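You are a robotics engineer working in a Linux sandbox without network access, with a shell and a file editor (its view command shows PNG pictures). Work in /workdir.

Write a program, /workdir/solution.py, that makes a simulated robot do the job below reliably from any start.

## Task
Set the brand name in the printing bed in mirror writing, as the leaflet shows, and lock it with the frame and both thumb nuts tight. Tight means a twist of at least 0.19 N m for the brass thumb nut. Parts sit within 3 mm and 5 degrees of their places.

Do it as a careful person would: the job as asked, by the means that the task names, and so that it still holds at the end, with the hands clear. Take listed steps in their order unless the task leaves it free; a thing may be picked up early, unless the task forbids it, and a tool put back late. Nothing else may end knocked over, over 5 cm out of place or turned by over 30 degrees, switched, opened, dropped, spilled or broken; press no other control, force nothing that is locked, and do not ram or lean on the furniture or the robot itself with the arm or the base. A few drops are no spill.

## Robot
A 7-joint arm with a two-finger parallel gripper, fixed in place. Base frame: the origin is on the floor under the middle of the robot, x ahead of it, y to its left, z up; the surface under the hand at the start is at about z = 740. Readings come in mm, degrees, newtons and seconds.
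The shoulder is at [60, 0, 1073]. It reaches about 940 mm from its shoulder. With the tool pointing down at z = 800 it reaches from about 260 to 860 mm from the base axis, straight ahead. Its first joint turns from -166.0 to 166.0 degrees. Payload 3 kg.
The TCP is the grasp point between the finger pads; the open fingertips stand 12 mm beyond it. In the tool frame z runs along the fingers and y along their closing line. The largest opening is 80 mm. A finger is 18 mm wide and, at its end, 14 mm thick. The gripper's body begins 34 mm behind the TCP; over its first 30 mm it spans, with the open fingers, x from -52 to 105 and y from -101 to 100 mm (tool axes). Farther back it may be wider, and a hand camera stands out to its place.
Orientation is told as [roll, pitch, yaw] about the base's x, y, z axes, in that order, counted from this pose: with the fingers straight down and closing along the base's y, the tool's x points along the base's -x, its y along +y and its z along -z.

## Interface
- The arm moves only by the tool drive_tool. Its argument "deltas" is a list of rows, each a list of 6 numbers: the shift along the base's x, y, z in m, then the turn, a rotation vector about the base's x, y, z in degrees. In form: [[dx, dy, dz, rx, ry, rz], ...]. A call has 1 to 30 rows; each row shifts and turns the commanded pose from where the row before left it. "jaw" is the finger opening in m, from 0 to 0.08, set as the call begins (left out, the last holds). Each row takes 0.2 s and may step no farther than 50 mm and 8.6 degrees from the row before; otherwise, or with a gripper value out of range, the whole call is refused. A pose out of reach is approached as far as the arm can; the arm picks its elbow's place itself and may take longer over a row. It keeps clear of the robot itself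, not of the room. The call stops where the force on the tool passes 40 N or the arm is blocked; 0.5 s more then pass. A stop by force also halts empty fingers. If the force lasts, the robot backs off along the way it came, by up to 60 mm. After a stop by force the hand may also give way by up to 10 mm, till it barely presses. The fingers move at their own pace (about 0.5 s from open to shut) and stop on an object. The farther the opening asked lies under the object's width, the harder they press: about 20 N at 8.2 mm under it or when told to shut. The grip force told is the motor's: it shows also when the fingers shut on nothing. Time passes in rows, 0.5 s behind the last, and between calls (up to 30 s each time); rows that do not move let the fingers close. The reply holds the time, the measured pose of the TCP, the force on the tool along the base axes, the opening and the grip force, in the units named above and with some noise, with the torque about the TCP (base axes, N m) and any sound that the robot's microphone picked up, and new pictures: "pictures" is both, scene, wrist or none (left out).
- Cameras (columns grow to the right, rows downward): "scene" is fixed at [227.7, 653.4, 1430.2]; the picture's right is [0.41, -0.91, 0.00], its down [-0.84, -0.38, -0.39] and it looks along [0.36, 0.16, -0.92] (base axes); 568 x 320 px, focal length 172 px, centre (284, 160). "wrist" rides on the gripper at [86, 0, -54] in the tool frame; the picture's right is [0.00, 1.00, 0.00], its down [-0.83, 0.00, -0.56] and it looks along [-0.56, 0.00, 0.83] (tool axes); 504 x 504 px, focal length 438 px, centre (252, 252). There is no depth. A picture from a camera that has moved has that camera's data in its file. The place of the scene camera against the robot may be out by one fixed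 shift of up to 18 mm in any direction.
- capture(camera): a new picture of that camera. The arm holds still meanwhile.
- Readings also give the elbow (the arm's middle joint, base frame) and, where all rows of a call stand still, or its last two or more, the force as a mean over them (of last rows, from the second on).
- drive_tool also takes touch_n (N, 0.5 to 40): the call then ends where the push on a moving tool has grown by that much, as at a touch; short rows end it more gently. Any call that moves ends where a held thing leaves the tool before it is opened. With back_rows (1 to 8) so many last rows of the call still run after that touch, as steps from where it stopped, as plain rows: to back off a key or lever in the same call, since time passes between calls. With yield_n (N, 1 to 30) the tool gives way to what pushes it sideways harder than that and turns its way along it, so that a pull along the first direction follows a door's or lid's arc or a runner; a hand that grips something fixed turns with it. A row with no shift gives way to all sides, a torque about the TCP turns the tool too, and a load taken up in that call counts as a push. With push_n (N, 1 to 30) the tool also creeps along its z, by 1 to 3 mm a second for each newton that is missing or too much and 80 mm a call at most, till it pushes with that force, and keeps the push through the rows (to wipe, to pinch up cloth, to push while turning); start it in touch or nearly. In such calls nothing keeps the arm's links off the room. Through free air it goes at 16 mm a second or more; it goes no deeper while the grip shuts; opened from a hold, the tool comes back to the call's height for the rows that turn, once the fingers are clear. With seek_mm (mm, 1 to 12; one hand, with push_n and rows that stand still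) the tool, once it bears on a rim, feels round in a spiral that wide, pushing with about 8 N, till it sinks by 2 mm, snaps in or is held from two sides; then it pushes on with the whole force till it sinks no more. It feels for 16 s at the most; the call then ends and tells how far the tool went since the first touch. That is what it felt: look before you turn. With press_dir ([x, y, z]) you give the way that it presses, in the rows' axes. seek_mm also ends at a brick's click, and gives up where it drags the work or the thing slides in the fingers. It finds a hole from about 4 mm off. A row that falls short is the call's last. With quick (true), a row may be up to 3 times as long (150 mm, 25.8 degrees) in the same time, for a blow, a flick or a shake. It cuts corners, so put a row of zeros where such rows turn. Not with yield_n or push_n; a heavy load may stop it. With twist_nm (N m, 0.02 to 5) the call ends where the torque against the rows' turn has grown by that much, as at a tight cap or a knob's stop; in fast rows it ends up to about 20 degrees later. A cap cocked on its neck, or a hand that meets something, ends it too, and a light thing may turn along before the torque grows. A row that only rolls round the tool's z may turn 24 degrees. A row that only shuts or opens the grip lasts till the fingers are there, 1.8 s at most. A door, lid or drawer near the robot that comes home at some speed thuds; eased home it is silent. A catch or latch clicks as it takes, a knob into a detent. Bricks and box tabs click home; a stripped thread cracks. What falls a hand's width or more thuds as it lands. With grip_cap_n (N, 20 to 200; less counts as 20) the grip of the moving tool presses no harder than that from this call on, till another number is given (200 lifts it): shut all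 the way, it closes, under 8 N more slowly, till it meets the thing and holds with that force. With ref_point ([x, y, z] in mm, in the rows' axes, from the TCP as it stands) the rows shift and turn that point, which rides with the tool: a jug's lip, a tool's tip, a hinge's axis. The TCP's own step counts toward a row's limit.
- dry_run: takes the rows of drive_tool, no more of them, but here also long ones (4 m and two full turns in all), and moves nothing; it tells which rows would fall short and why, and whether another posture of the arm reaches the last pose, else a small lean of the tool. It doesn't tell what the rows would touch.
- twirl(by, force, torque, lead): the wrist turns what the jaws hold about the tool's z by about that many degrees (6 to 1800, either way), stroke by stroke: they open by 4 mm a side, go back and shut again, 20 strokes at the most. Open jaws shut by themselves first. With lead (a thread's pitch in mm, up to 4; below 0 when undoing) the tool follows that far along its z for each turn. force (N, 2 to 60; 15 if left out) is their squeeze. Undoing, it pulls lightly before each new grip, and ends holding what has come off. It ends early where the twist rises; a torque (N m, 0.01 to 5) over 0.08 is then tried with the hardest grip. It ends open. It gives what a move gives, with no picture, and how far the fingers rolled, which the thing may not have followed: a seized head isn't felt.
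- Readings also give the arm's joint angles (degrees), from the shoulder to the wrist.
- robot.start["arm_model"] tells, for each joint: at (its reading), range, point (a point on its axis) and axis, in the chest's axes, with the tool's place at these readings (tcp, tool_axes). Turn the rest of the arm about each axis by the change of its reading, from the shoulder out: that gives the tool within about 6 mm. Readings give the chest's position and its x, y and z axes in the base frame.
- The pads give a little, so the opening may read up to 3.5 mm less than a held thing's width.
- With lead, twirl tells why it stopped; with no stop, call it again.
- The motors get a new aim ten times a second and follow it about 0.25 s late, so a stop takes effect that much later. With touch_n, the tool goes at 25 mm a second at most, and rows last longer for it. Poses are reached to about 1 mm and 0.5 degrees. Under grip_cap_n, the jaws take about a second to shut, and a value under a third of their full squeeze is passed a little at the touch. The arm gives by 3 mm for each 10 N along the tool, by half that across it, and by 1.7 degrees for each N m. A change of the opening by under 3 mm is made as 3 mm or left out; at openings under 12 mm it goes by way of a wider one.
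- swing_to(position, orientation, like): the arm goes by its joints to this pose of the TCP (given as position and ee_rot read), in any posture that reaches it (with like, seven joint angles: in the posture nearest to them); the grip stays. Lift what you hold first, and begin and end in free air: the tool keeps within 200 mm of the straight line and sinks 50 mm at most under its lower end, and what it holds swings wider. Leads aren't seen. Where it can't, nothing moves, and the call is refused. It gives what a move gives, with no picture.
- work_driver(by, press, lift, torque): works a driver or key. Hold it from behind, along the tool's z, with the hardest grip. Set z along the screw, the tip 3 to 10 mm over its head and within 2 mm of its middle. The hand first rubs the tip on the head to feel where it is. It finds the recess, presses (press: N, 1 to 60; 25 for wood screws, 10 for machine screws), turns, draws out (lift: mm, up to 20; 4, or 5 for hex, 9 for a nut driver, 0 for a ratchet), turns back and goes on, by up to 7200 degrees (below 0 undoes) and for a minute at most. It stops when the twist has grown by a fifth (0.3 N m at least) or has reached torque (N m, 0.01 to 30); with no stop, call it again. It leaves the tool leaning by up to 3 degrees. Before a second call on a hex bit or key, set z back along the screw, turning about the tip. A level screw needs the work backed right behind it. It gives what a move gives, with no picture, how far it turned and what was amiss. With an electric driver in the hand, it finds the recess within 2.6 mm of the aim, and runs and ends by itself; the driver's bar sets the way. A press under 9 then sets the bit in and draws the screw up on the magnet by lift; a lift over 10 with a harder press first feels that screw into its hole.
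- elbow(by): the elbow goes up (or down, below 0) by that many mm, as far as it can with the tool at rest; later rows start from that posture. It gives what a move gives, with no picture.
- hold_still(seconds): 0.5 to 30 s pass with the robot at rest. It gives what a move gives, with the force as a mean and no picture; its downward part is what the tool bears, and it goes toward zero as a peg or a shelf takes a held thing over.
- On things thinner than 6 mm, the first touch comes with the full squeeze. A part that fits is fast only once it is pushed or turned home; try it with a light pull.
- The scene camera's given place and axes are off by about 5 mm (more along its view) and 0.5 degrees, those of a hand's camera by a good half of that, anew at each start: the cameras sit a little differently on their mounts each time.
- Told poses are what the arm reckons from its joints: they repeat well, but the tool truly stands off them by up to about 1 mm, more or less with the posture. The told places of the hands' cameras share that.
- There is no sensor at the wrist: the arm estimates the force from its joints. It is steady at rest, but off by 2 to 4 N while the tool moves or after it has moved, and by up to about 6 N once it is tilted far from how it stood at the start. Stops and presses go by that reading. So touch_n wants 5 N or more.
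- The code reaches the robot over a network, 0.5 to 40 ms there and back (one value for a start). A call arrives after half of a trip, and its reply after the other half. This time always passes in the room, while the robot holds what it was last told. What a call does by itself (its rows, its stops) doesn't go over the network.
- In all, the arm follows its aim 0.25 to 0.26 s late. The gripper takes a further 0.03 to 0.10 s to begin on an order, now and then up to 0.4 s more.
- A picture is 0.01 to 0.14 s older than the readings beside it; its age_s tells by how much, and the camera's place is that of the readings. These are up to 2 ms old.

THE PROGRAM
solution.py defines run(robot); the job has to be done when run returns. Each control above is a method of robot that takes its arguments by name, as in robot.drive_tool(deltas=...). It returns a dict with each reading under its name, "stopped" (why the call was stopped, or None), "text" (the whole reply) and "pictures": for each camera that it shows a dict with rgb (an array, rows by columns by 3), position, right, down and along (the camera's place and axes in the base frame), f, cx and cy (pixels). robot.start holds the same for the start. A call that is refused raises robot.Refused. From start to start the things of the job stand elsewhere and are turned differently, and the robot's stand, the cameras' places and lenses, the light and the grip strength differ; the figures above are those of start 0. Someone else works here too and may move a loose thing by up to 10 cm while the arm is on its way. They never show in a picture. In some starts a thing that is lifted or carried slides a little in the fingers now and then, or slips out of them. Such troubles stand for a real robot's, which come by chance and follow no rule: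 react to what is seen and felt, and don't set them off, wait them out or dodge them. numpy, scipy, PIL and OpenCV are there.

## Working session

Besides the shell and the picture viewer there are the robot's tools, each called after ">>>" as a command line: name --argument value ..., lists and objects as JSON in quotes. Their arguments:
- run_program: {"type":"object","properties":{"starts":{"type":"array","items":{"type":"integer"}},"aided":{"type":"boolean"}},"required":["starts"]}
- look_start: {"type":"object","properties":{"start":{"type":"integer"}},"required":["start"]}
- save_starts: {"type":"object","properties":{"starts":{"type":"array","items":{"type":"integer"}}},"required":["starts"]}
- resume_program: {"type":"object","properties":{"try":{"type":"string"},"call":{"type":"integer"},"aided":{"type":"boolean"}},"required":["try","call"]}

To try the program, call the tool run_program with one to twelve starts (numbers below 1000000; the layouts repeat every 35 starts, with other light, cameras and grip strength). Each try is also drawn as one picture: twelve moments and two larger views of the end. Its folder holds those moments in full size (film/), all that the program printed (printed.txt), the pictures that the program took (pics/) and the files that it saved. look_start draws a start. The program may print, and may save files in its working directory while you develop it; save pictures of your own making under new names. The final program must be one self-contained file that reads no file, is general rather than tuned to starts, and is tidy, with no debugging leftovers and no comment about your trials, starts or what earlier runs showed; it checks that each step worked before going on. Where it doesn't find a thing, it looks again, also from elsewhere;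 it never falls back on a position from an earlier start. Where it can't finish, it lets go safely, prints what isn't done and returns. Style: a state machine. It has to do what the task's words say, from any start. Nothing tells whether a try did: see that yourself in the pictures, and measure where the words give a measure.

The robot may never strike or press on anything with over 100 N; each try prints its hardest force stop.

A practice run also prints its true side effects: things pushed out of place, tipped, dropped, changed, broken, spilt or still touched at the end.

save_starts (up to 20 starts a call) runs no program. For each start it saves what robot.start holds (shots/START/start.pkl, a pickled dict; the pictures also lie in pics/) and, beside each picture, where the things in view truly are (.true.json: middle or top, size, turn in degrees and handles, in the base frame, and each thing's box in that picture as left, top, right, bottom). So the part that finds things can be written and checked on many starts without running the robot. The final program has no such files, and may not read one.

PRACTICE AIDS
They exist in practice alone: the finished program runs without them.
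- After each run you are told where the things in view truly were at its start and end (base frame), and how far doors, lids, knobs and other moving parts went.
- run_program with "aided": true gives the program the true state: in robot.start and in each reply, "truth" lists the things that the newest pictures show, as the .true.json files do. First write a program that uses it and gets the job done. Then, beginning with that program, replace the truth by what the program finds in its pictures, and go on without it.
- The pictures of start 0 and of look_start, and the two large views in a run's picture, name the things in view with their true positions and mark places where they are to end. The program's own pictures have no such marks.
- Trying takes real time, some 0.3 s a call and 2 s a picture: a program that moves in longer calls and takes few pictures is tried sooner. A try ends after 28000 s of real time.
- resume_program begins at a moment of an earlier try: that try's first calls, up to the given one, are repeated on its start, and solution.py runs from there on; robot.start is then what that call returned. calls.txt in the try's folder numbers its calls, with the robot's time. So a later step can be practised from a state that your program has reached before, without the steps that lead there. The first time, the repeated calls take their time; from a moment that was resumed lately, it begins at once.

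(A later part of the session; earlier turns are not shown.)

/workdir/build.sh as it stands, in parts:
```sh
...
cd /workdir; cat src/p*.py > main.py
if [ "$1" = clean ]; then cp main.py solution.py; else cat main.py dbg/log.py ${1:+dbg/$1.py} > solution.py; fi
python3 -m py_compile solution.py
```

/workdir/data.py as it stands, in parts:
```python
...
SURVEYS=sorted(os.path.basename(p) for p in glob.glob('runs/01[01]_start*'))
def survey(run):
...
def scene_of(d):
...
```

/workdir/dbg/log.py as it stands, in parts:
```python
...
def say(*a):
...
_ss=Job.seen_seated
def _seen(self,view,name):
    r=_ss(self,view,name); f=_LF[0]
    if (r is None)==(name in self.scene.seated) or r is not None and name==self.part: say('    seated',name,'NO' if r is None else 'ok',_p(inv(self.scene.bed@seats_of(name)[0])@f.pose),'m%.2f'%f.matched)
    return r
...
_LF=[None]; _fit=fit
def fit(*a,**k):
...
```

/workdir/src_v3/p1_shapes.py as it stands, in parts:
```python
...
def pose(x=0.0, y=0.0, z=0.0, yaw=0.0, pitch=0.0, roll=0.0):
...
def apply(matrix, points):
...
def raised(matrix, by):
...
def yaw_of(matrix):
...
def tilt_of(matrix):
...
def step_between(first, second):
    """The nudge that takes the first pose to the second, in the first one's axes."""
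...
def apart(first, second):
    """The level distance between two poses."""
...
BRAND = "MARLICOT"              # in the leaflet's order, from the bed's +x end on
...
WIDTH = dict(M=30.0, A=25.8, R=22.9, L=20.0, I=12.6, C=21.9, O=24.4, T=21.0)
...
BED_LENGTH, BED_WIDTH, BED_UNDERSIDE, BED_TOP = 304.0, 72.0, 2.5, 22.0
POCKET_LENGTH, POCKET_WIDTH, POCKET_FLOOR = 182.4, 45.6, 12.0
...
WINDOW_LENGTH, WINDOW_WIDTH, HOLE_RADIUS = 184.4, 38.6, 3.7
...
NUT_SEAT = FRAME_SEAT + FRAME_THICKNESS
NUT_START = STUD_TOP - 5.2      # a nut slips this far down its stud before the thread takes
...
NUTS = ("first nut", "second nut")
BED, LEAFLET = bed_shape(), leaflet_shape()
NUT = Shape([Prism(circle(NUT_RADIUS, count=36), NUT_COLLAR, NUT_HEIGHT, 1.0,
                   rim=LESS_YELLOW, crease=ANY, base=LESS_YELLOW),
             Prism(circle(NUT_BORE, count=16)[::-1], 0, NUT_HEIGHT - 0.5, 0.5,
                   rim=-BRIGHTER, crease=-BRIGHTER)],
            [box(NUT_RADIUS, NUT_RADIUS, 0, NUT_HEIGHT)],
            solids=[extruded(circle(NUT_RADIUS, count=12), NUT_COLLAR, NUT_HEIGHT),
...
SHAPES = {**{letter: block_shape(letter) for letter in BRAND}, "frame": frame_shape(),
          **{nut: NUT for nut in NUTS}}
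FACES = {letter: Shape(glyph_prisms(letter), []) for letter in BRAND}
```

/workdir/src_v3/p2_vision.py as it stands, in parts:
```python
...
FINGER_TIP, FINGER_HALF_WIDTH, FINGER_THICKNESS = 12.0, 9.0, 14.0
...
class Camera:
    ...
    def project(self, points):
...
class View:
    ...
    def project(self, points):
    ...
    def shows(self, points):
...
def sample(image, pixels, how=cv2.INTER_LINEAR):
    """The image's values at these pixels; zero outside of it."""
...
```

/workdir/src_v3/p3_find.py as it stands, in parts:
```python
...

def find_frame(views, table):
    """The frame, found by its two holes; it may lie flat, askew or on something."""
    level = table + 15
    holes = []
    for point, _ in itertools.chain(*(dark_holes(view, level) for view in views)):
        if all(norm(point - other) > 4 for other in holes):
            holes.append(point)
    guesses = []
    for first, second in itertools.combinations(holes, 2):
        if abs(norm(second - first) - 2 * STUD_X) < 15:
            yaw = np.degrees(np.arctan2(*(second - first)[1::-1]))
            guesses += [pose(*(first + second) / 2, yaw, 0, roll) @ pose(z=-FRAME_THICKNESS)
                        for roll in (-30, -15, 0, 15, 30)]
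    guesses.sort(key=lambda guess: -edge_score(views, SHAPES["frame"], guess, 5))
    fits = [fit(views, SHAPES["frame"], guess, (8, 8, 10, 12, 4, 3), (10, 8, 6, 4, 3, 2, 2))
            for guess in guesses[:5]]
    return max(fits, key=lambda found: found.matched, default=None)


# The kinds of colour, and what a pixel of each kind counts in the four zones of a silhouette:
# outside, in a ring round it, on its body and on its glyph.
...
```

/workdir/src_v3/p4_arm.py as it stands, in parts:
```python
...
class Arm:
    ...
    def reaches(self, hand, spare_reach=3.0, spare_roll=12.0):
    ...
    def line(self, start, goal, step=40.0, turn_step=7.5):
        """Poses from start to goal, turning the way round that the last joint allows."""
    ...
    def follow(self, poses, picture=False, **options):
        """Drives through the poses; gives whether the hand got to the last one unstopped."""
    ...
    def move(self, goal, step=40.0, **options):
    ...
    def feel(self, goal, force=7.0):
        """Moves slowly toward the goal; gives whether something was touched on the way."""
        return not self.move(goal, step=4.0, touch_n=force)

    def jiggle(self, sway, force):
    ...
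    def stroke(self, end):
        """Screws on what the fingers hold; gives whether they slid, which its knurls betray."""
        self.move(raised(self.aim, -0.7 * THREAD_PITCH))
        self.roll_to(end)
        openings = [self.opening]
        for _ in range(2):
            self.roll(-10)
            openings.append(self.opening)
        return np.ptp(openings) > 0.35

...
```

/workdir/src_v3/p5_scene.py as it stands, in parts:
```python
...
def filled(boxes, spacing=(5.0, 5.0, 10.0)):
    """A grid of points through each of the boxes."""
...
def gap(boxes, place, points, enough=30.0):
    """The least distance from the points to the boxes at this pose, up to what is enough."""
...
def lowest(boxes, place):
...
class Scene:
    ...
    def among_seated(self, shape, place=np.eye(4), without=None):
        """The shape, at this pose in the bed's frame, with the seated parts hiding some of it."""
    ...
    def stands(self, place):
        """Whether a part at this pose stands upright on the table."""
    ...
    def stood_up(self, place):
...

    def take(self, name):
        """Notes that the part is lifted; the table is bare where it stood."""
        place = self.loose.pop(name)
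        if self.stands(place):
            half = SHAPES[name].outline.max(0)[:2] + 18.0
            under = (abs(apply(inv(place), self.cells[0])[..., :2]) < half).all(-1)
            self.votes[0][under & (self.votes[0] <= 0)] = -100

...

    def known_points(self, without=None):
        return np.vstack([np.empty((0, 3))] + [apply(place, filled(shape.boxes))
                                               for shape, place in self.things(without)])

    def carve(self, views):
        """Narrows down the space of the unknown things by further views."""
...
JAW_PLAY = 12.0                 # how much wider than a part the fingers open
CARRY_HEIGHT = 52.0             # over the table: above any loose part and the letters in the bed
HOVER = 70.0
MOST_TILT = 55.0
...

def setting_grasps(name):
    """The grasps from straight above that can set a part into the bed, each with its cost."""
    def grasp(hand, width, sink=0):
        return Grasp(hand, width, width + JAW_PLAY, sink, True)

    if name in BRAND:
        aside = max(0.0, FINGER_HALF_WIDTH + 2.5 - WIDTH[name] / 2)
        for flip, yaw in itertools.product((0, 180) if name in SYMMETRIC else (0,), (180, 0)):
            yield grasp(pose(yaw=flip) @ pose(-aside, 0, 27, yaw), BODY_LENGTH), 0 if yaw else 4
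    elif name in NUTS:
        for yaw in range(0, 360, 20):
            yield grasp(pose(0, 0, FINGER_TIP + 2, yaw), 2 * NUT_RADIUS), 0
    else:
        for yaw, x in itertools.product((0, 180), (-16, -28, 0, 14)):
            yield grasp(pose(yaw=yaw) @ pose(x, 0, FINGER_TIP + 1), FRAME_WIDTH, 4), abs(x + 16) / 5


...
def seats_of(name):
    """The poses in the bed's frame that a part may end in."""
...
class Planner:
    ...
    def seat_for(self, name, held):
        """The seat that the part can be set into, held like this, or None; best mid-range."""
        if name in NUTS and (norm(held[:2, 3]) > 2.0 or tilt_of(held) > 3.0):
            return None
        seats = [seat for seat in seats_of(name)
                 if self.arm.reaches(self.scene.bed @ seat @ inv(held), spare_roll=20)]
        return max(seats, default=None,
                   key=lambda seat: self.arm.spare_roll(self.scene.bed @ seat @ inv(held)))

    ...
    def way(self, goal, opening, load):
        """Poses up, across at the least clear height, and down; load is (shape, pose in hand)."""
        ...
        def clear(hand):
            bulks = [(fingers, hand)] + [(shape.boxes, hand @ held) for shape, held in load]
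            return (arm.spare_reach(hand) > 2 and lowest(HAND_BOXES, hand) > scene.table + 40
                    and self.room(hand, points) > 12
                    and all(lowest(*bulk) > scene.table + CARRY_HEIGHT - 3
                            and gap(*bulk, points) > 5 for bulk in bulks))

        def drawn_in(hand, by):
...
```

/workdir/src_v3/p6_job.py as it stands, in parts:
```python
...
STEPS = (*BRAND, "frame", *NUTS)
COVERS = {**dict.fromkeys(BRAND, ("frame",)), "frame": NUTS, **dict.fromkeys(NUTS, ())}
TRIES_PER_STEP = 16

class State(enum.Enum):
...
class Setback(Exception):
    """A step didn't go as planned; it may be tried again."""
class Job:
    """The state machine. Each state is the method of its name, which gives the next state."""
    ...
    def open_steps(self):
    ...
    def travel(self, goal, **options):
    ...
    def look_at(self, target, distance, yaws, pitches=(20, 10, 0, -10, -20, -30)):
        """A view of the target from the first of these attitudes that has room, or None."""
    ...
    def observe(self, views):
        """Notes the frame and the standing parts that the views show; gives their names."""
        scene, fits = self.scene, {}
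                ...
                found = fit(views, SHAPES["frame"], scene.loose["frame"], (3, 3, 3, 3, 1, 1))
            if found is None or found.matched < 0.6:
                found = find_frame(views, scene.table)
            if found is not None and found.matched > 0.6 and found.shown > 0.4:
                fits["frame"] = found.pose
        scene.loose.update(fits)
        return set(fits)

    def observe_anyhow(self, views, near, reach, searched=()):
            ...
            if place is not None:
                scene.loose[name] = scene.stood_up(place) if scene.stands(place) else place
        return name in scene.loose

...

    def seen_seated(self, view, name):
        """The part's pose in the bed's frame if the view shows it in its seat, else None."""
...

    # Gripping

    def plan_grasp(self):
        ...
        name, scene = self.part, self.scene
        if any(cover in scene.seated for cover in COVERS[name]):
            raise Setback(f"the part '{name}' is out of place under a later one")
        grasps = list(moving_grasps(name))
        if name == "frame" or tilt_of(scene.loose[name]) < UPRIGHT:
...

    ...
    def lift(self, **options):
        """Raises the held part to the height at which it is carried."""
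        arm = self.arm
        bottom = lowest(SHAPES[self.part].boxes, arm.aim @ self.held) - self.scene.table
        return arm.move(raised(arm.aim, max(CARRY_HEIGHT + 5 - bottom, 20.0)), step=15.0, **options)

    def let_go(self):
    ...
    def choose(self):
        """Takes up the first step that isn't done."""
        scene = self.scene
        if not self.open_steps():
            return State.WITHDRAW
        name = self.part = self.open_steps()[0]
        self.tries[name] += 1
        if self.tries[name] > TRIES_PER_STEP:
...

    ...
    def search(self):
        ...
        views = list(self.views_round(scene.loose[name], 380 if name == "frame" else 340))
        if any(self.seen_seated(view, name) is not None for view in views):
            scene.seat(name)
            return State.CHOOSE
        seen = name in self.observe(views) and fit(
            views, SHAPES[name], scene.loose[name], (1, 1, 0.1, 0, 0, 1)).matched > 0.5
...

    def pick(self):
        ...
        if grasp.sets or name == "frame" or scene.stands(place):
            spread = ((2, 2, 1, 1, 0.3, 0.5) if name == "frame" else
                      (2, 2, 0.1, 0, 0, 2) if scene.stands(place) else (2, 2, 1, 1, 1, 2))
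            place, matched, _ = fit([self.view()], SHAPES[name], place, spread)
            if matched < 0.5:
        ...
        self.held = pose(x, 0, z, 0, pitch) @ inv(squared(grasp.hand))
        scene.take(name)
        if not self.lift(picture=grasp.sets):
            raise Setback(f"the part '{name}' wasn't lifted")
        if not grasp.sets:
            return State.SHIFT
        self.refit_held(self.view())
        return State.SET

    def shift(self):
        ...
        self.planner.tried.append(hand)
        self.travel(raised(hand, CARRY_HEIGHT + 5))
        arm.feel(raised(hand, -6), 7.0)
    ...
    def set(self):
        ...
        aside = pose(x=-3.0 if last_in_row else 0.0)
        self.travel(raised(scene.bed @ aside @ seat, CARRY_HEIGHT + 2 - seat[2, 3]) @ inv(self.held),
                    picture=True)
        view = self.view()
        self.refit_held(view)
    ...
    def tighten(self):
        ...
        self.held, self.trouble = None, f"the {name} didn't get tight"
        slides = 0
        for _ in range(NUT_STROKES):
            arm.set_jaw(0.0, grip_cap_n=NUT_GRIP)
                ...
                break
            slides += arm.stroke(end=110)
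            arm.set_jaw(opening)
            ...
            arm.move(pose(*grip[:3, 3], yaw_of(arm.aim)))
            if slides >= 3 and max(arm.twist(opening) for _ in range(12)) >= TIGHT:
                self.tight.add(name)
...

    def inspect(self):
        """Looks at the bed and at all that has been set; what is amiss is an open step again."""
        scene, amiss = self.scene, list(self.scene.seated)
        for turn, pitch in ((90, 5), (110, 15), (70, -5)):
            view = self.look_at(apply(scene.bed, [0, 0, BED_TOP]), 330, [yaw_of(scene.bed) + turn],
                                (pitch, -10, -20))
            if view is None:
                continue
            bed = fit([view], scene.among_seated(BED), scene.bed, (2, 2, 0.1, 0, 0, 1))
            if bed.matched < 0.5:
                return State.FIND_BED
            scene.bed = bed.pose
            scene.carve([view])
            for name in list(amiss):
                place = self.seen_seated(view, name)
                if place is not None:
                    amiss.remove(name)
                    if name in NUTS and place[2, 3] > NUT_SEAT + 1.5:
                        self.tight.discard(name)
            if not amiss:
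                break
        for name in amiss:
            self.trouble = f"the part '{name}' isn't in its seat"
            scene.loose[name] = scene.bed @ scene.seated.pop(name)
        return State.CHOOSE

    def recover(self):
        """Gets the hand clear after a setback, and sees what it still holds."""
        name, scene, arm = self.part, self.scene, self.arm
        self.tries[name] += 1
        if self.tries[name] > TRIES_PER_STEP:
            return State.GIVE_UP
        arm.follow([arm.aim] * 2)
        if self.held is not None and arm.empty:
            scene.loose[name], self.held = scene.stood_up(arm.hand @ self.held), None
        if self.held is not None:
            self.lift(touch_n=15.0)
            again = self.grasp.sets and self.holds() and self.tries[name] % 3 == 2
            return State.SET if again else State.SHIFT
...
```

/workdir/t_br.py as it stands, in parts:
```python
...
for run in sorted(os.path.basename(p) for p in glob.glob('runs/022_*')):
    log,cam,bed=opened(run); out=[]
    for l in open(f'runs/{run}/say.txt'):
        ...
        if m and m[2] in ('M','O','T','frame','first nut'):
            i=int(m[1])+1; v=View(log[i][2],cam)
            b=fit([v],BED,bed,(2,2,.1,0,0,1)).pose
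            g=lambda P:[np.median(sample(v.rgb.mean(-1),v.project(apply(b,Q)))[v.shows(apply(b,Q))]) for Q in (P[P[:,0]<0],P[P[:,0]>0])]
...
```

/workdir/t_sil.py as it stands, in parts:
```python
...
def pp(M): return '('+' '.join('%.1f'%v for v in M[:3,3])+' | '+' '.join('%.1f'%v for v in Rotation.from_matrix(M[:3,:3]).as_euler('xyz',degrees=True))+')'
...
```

```bash
cd /workdir && sed -i "s/i=int(m\[1\])+1; v=View/i=next(k for k in range(int(m[1])+1,len(log)) if 'wrist' in log[k][2]['pictures']); v=View/" t_br.py && sed -i "s/    log,cam,bed=opened(run); out=\[\]/    log,cam,bed=opened(run); out=[]; S=pickle.load(open(f'runs\/{run}\/states.pkl','rb'))/; s/            b=fit(\[v\],BED,bed,/            bed=pickle.loads(S[int(m[1]),'inspect'])[2]['bed']; b=fit([v],BED,bed,/" t_br.py && python3 t_br.py
```

```text
022_start0 M 105,73/106,75 | O 111,78/111,79 | T 103,72/102,72 | T 102,72/100,73 | frame 241,133/106,76 | first 253,138/111,79
022_start19 M 126,90/125,93 | M 125,86/122,90 | O 128,88/123,89 | T 123,86/117,87 | first 121,78/115,83
022_start22 M 117,81/116,85 | O 152,89/129,64 | T 137,145/135,145 | T 147,80/127,60 | frame 150,117/81,55 | first 160,127/123,118 | first 250,152/107,79 | first 227,135/97,76
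022_start27 M 98,72/99,73 | O 107,78/105,77 | T 96,69/95,69 | T 101,75/99,75 | frame 109,80/107,80 | frame 98,71/95,71 | frame 109,80/107,81 | frame 103,75/100,76 | frame 103,76/101,76
022_start30 M 122,93/122,94 | M 108,82/107,84 | M 113,83/111,87 | O 119,88/115,89 | T 110,83/105,85 | first 116,83/111,90
022_start32 M 117,92/119,94 | M 121,90/122,90 | O 110,84/109,82 | T 107,82/104,83 | first 113,88/111,88 | frame 111,85/110,85 | frame 241,151/101,72 | first 254,170/114,82 | first 247,154/104,73
022_start33 M 110,77/110,79 | O 119,84/118,84 | T 103,73/102,73 | first 119,77/116,82
022_start34 M 85,64/86,67 | M 81,61/81,62 | M 85,59/86,63 | O 80,55/80,56 | T 84,63/85,65 | frame 221,115/151,87 | first 127,107/91,84 | first 206,108/140,81 | first 215,123/82,58
022_start4 M 125,83/125,84 | O 118,79/117,79 | T 123,84/121,83 | frame 123,85/123,85 | frame 247,147/129,76 | first 254,152/130,85
022_start6 M 114,78/112,80 | O 113,78/110,80 | T 113,79/108,80 | frame 110,77/106,78 | frame 244,152/111,79 | first 244,144/116,84
022_start8 M 127,87/129,88 | O 135,92/135,91 | T 126,86/127,85 | T 125,86/125,86 | first 136,87/136,92
022_start9 M 100,91/100,90 | M 111,99/110,97 | O 115,100/110,98 | T 109,95/105,92 | first 97,75/91,79
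```

```bash
cd /workdir && python3 - <<'EOF'
import re
def sub(fn,old,new,count=1):
    s=open(fn).read(); assert s.count(old)>=1,(fn,old); assert count!=1 or s.count(old)==1,(fn,old,s.count(old)); open(fn,'w').write(s.replace(old,new))
p3,p4,p5,p6='src/p3_find.py','src/p4_arm.py','src/p5_scene.py','src/p6_job.py'
# frame finding
sub(p3,'''def find_frame(views, table):
    """The frame, found by its two holes; it may lie flat, askew or on something."""
    level = table + 15
''','''def find_frame(views, level):
    """The frame, found by its two holes at about this level; it may lie flat or askew."""
''')
sub(p3,'''# The kinds of colour, and''','''def looks_framed(view, bed):
    """Whether the ends of the bed are covered by the frame, which is lighter than its rails."""
    plates = [(x, y, NUT_SEAT) for x in range(-142, 143, 4) for y in (-22, -16, 16, 22)
              if abs(x) > WINDOW_LENGTH / 2 + 5]
    rails = [(x, y, BED_TOP) for x, y in itertools.product(range(-142, 143, 4), (-32.5, 32.5))
             if abs(x) > WINDOW_LENGTH / 2 + 5]
    light, dark = (sample(view.rgb, view.project(points[view.shows(points)])).mean(-1)
                   for points in (apply(bed, plates), apply(bed, rails)))
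    return len(light) > 0 and len(dark) > 0 and light.mean() > 1.35 * dark.mean()


# The kinds of colour, and''')
# feel
sub(p4,'''        """Moves slowly toward the goal; gives whether something was touched on the way."""
        return not self.move(goal, step=4.0, touch_n=force)
''','''        """Moves ever more slowly to the goal; gives whether something was touched on the way."""
        poses = self.line(self.aim, goal, step=2.0)
        return not self.follow(poses[1:-6:2] + poses[-6:], touch_n=force)
''')
sub(p4,"np.ptp(openings) > 0.35","np.ptp(openings) > 0.15")
# scene
sub(p5,'''    def take(self, name):''','''    def on_bed(self, name):
        """Whether some of this loose part lies in or over the bed."""
        x, y, _ = apply(inv(self.bed) @ self.loose[name], filled(SHAPES[name].boxes)).T
        return ((abs(x) < BED_LENGTH / 2) & (abs(y) < POCKET_WIDTH / 2)).any()

    def take(self, name):''')
sub(p5,'''    def known_points(''','''    def unseat(self, name):
        self.loose[name] = self.bed @ self.seated.pop(name)

    def known_points(''')
sub(p5,'''CARRY_HEIGHT = 52.0             # over the table: above any loose part and the letters in the bed
''','')
sub(p5,'''def setting_grasps(name):''','''def carry_height(shape=None):
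    """How high over the table a part is carried; the frame's ends dip if it tips a little."""
    return 74.0 if shape is SHAPES["frame"] else 55.0


def setting_grasps(name):''')
sub(p5,'''        seats = [seat for seat in seats_of(name)
                 if self.arm.reaches(self.scene.bed @ seat @ inv(held), spare_roll=20)]
''','''        # The fingers mustn't stand out over the letter before.
        most_aside = WIDTH[name] / 2 - FINGER_HALF_WIDTH + 1 if name in BRAND[1:] else np.inf
        seats = [seat for seat in seats_of(name)
                 if (seat @ inv(held))[0, 3] - seat[0, 3] < most_aside
                 and self.arm.reaches(self.scene.bed @ seat @ inv(held), spare_roll=20)]
''')
sub(p5,'''            bulks = [(fingers, hand)] + [(shape.boxes, hand @ held) for shape, held in load]
''','''            bulks = [(fingers, hand, carry_height())]
            bulks += [(shape.boxes, hand @ held, carry_height(shape)) for shape, held in load]
''')
sub(p5,'''                    and all(lowest(*bulk) > scene.table + CARRY_HEIGHT - 3
                            and gap(*bulk, points) > 5 for bulk in bulks))
''','''                    and all(lowest(boxes, place) > scene.table + height - 5
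                            and gap(boxes, place, points) > 5 for boxes, place, height in bulks))
''')
# job
sub(p6,'''COVERS = {**dict.fromkeys(BRAND, ("frame",)), "frame": NUTS, **dict.fromkeys(NUTS, ())}
''','')
sub(p6,'''            if found is None or found.matched < 0.6:
                found = find_frame(views, scene.table)
            if found is not None and found.matched > 0.6 and found.shown > 0.4:
                fits["frame"] = found.pose
''','''            for height in (15, 45):
                if found is None or found.matched < 0.6:
                    found = find_frame(views, scene.table + height)
            if found is not None and found.matched > 0.6 and found.shown > 0.4:
                fits["frame"] = scene.settled(found.pose)
''')
sub(p6,'''scene.stood_up(place) if scene.stands(place) else place''','''scene.settled(place)''')
sub(p5,'''    def on_bed(self''','''    def settled(self, place):
        """The pose as it was seen, but squarely on the table if it stands there."""
        return self.stood_up(place) if self.stands(place) else place

    def on_bed(self''')
s=open(p6).read()
a=s.index("    def seen_seated(");b=s.index("    # Gripping")
s=s[:a]+'''    def seen_seated(self, views, name):
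        """The part's pose in the bed's frame if the views show it in its seat, else None."""
        scene, seat = self.scene, seats_of(name)[0]
        if name in NUTS:
            fits = [fit(views, NUT, scene.bed @ pose(*seat[:2, 3], z), (0.3, 0.3, 2, 0, 0, 0))
                    for z in (NUT_SEAT, NUT_START)]
            found, within = max(fits, key=lambda each: each.matched), (1.5, 1.5, 8.0, 1, 1, 1)
        elif name in BRAND:
            found = fit(views, FACES[name], scene.bed @ seat, (2, 2, 2, 0, 0, 2))
            within = (2.4, 2.0, 1.8, 1, 1, 4.0)
        elif any(looks_framed(view, scene.bed) for view in views):
            found = fit(views, scene.among_seated(SHAPES[name], seat, without=name),
                        scene.bed @ seat, (2, 2, 2, 2, 0.5, 0.5))
            within = (2.4, 2.0, 1.8, 4.0, 1.0, 2.0)
        else:
            return None
        place = inv(scene.bed) @ found.pose
        seated = found.matched > 0.55 and (abs(step_between(seat, place)) < within).all()
        return place if seated else None

'''+s[b:]
open(p6,'w').write(s)
sub(p6,'''        if any(cover in scene.seated for cover in COVERS[name]):
            raise Setback(f"the part '{name}' is out of place under a later one")
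''','')
sub(p6,'''        arm = self.arm
        bottom = lowest(SHAPES[self.part].boxes, arm.aim @ self.held) - self.scene.table
        return arm.move(raised(arm.aim, max(CARRY_HEIGHT + 5 - bottom, 20.0)), step=15.0, **options)
''','''        arm, shape = self.arm, SHAPES[self.part]
        bottom = lowest(shape.boxes, arm.aim @ self.held) - self.scene.table
        rise = max(carry_height(shape) + 2 - bottom, 20.0)
        return arm.move(raised(arm.aim, rise), step=15.0, **options)
''')
sub(p6,'''        """Takes up the first step that isn't done."""
        scene = self.scene
        if not self.open_steps():
            return State.WITHDRAW
        name = self.part = self.open_steps()[0]
''','''        """Takes up the first step that isn't done; for a letter, the frame must be off the bed."""
        scene = self.scene
        if not self.open_steps():
            return State.WITHDRAW
        name = self.open_steps()[0]
        if name in BRAND and "frame" in scene.seated:
            scene.unseat("frame")
        if name in BRAND and "frame" in scene.loose and scene.on_bed("frame"):
            name = "frame"
        self.part = name
''')
sub(p6,'''        if any(self.seen_seated(view, name) is not None for view in views):
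            scene.seat(name)
            return State.CHOOSE
''','')
sub(p6,'''            spread = ((2, 2, 1, 1, 0.3, 0.5) if name == "frame" else
                      (2, 2, 0.1, 0, 0, 2) if scene.stands(place) else (2, 2, 1, 1, 1, 2))
''','''            spread = np.array([2, 2, 1, 1, 0.3, 0.5] if name == "frame" else [2, 2, 1, 1, 1, 2.0])
            if scene.stands(place):
                spread[2:5] = 0.1, 0, 0
''')
sub(p6,'''        scene.take(name)
        if not self.lift(picture=grasp.sets):
            raise Setback(f"the part '{name}' wasn't lifted")
        if not grasp.sets:
            return State.SHIFT
''','''        sets = grasp.sets and not scene.on_bed(name)
        scene.take(name)
        if not self.lift(picture=sets):
            raise Setback(f"the part '{name}' wasn't lifted")
        if not sets:
            return State.SHIFT
''')
sub(p6,"self.travel(raised(hand, CARRY_HEIGHT + 5))","self.travel(raised(hand, carry_height(SHAPES[name])))")
sub(p6,'''        self.travel(raised(scene.bed @ aside @ seat, CARRY_HEIGHT + 2 - seat[2, 3]) @ inv(self.held),
                    picture=True)
''','''        over_seat = raised(scene.bed @ aside @ seat, carry_height(SHAPES[name]) - seat[2, 3])
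        self.travel(over_seat @ inv(self.held), picture=True)
''')
sub(p6,'''        slides = 0
''','''        slides = []
''')
sub(p6,"slides += arm.stroke(end=110)","slides.append(arm.stroke(end=110))")
sub(p6,"if slides >= 3 and max","if sum(slides[-4:]) >= 3 and max")
s=open(p6).read()
a=s.index("    def inspect(");b=s.index("    def recover(")
s=s[:a]+'''    def inspect(self):
        """Looks at what has been set from two sides or more; what is amiss is an open step again.

        Once a nut is on, the parts under it stay as they were seen.
        """
        scene, views = self.scene, []
        amiss = [nut for nut in NUTS if nut in scene.seated] or list(scene.seated)
        for turn in (90, 170, 20, 130):
            view = self.look_at(apply(scene.bed, [0, 0, BED_TOP]), 330, [yaw_of(scene.bed) + turn],
                                (5, 15, -10, -20))
            if view is None:
                continue
            bed = fit([view], scene.among_seated(BED), scene.bed, (2, 2, 0.1, 0, 0, 1))
            if bed.matched < 0.5:
                return State.FIND_BED
            if not views:
                scene.bed = bed.pose
            view.hand = scene.bed @ inv(bed.pose) @ view.hand
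            views.append(view)
            for name in amiss.copy() if len(views) > 1 else ():
                place = self.seen_seated(views, name)
                if place is not None:
                    amiss.remove(name)
                    if name in NUTS and place[2, 3] > NUT_SEAT + 1.5:
                        self.tight.discard(name)
            if not amiss:
                break
        scene.carve(views)
        for name in amiss:
            self.trouble = f"the part '{name}' isn't in its seat"
            scene.unseat(name)
        return State.CHOOSE

'''+s[b:]
open(p6,'w').write(s)
sub(p6,'''            scene.loose[name], self.held = scene.stood_up(arm.hand @ self.held), None
''','''            scene.loose[name], self.held = scene.stood_up(arm.hand @ self.held), None
            if apart(scene.loose[name], scene.bed @ seats_of(name)[0]) < 10:
                scene.seat(name)    # it may have fallen into place, which the inspection will tell
''')
sub('dbg/log.py','''def _seen(self,view,name):
    r=_ss(self,view,name); f=_LF[0]
    if (r is None)==(name in self.scene.seated) or r is not None and name==self.part: say('    seated',name,''','''def _seen(self,view,name):
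    r=_ss(self,view,name); f=_LF[0]
    if r is None or name==self.part or self.part=='frame': say('    seated',len(view),name,''')
EOF
grep -n "CARRY_HEIGHT" src/*.py t_*.py; grep -n "find_frame" *.py | grep -v "^main\|^solution"; ./build.sh
```

```text
data.py:36:    sc.loose={l:f.pose for l,f in best.items()}; sc.loose.update(zip(NUTS,nuts)); sc.loose['frame']=find_frame(d['views'],sc.table).pose
t_det.py:20:    t1=time.time(); f=find_frame(d['views'],d['table']); e,t=near(T,f.pose,'locking') if f else (0,None)
```

```bash
cd /workdir && sed -i "s/find_frame(d\['views'\],sc.table)/find_frame(d['views'],sc.table+15)/" data.py && cat > t_ins.py <<'EOF'
from data import *
from t_sil import pp
for run in SURVEYS:
    d=survey(run); sc=scene_of(d); arm=d['arm']; pl=Planner(arm,sc)
    job=Job.__new__(Job); job.scene,job.arm,job.planner,job.camera=sc,arm,pl,d['camera']
    got=[]; job.travel=lambda h,**k:got.append(h); job.view=lambda:got[-1]
    out=[]
    for turn in (90,170,20,130):
        h=job.look_at(apply(sc.bed,[0,0,BED_TOP]),330,[yaw_of(sc.bed)+turn],(5,15,-10,-20)); out.append(None if h is None else round(tilt_of(h)))
    print(run,out,[n for n in sc.loose if sc.on_bed(n)],pp(inv(sc.bed)@sc.loose['frame']))
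EOF
python3 t_ins.py
```

```text
010_start0 [5, 5, 5, 5] [] (-269.3 121.7 -0.8 | -0.4 -0.1 -1.9)
010_start27 [5, 5, 5, 5] [] (-145.9 133.2 10.5 | 1.5 4.5 -170.2)
011_start18 [5, 5, 5, 5] [] (171.0 110.9 14.0 | 0.3 -4.7 -177.9)
011_start19 [5, 5, 5, 5] [] (-26.9 166.1 8.5 | -17.8 -0.1 4.4)
011_start21 [5, 5, 5, 5] [] (18.2 156.9 13.8 | -0.4 0.1 -5.1)
011_start25 [5, 5, 5, 5] [] (195.3 103.3 9.2 | -1.3 3.2 -5.3)
011_start26 [5, 5, 15, 5] [] (-216.6 163.1 9.9 | -0.9 -3.5 -6.7)
011_start30 [5, 5, 5, 5] [] (163.0 87.3 9.9 | 18.5 -0.2 -0.6)
011_start32 [5, 5, 5, 5] [] (-63.6 157.4 14.2 | -0.1 -0.2 -0.9)
011_start33 [5, 5, 5, 5] [] (-89.7 161.0 7.8 | -17.7 -0.1 0.3)
011_start34 [5, 5, 5, 5] [] (-11.6 95.1 14.2 | -1.8 0.1 6.3)
011_start4 [5, 5, 5, 5] [] (-2.9 125.2 13.9 | -28.9 0.2 -0.8)
011_start6 [5, 5, 15, 5] [] (-150.5 110.1 8.3 | 17.9 -0.1 -7.4)
011_start9 [5, 5, 5, 5] [] (132.9 134.9 8.3 | -17.2 0.1 4.7)
```

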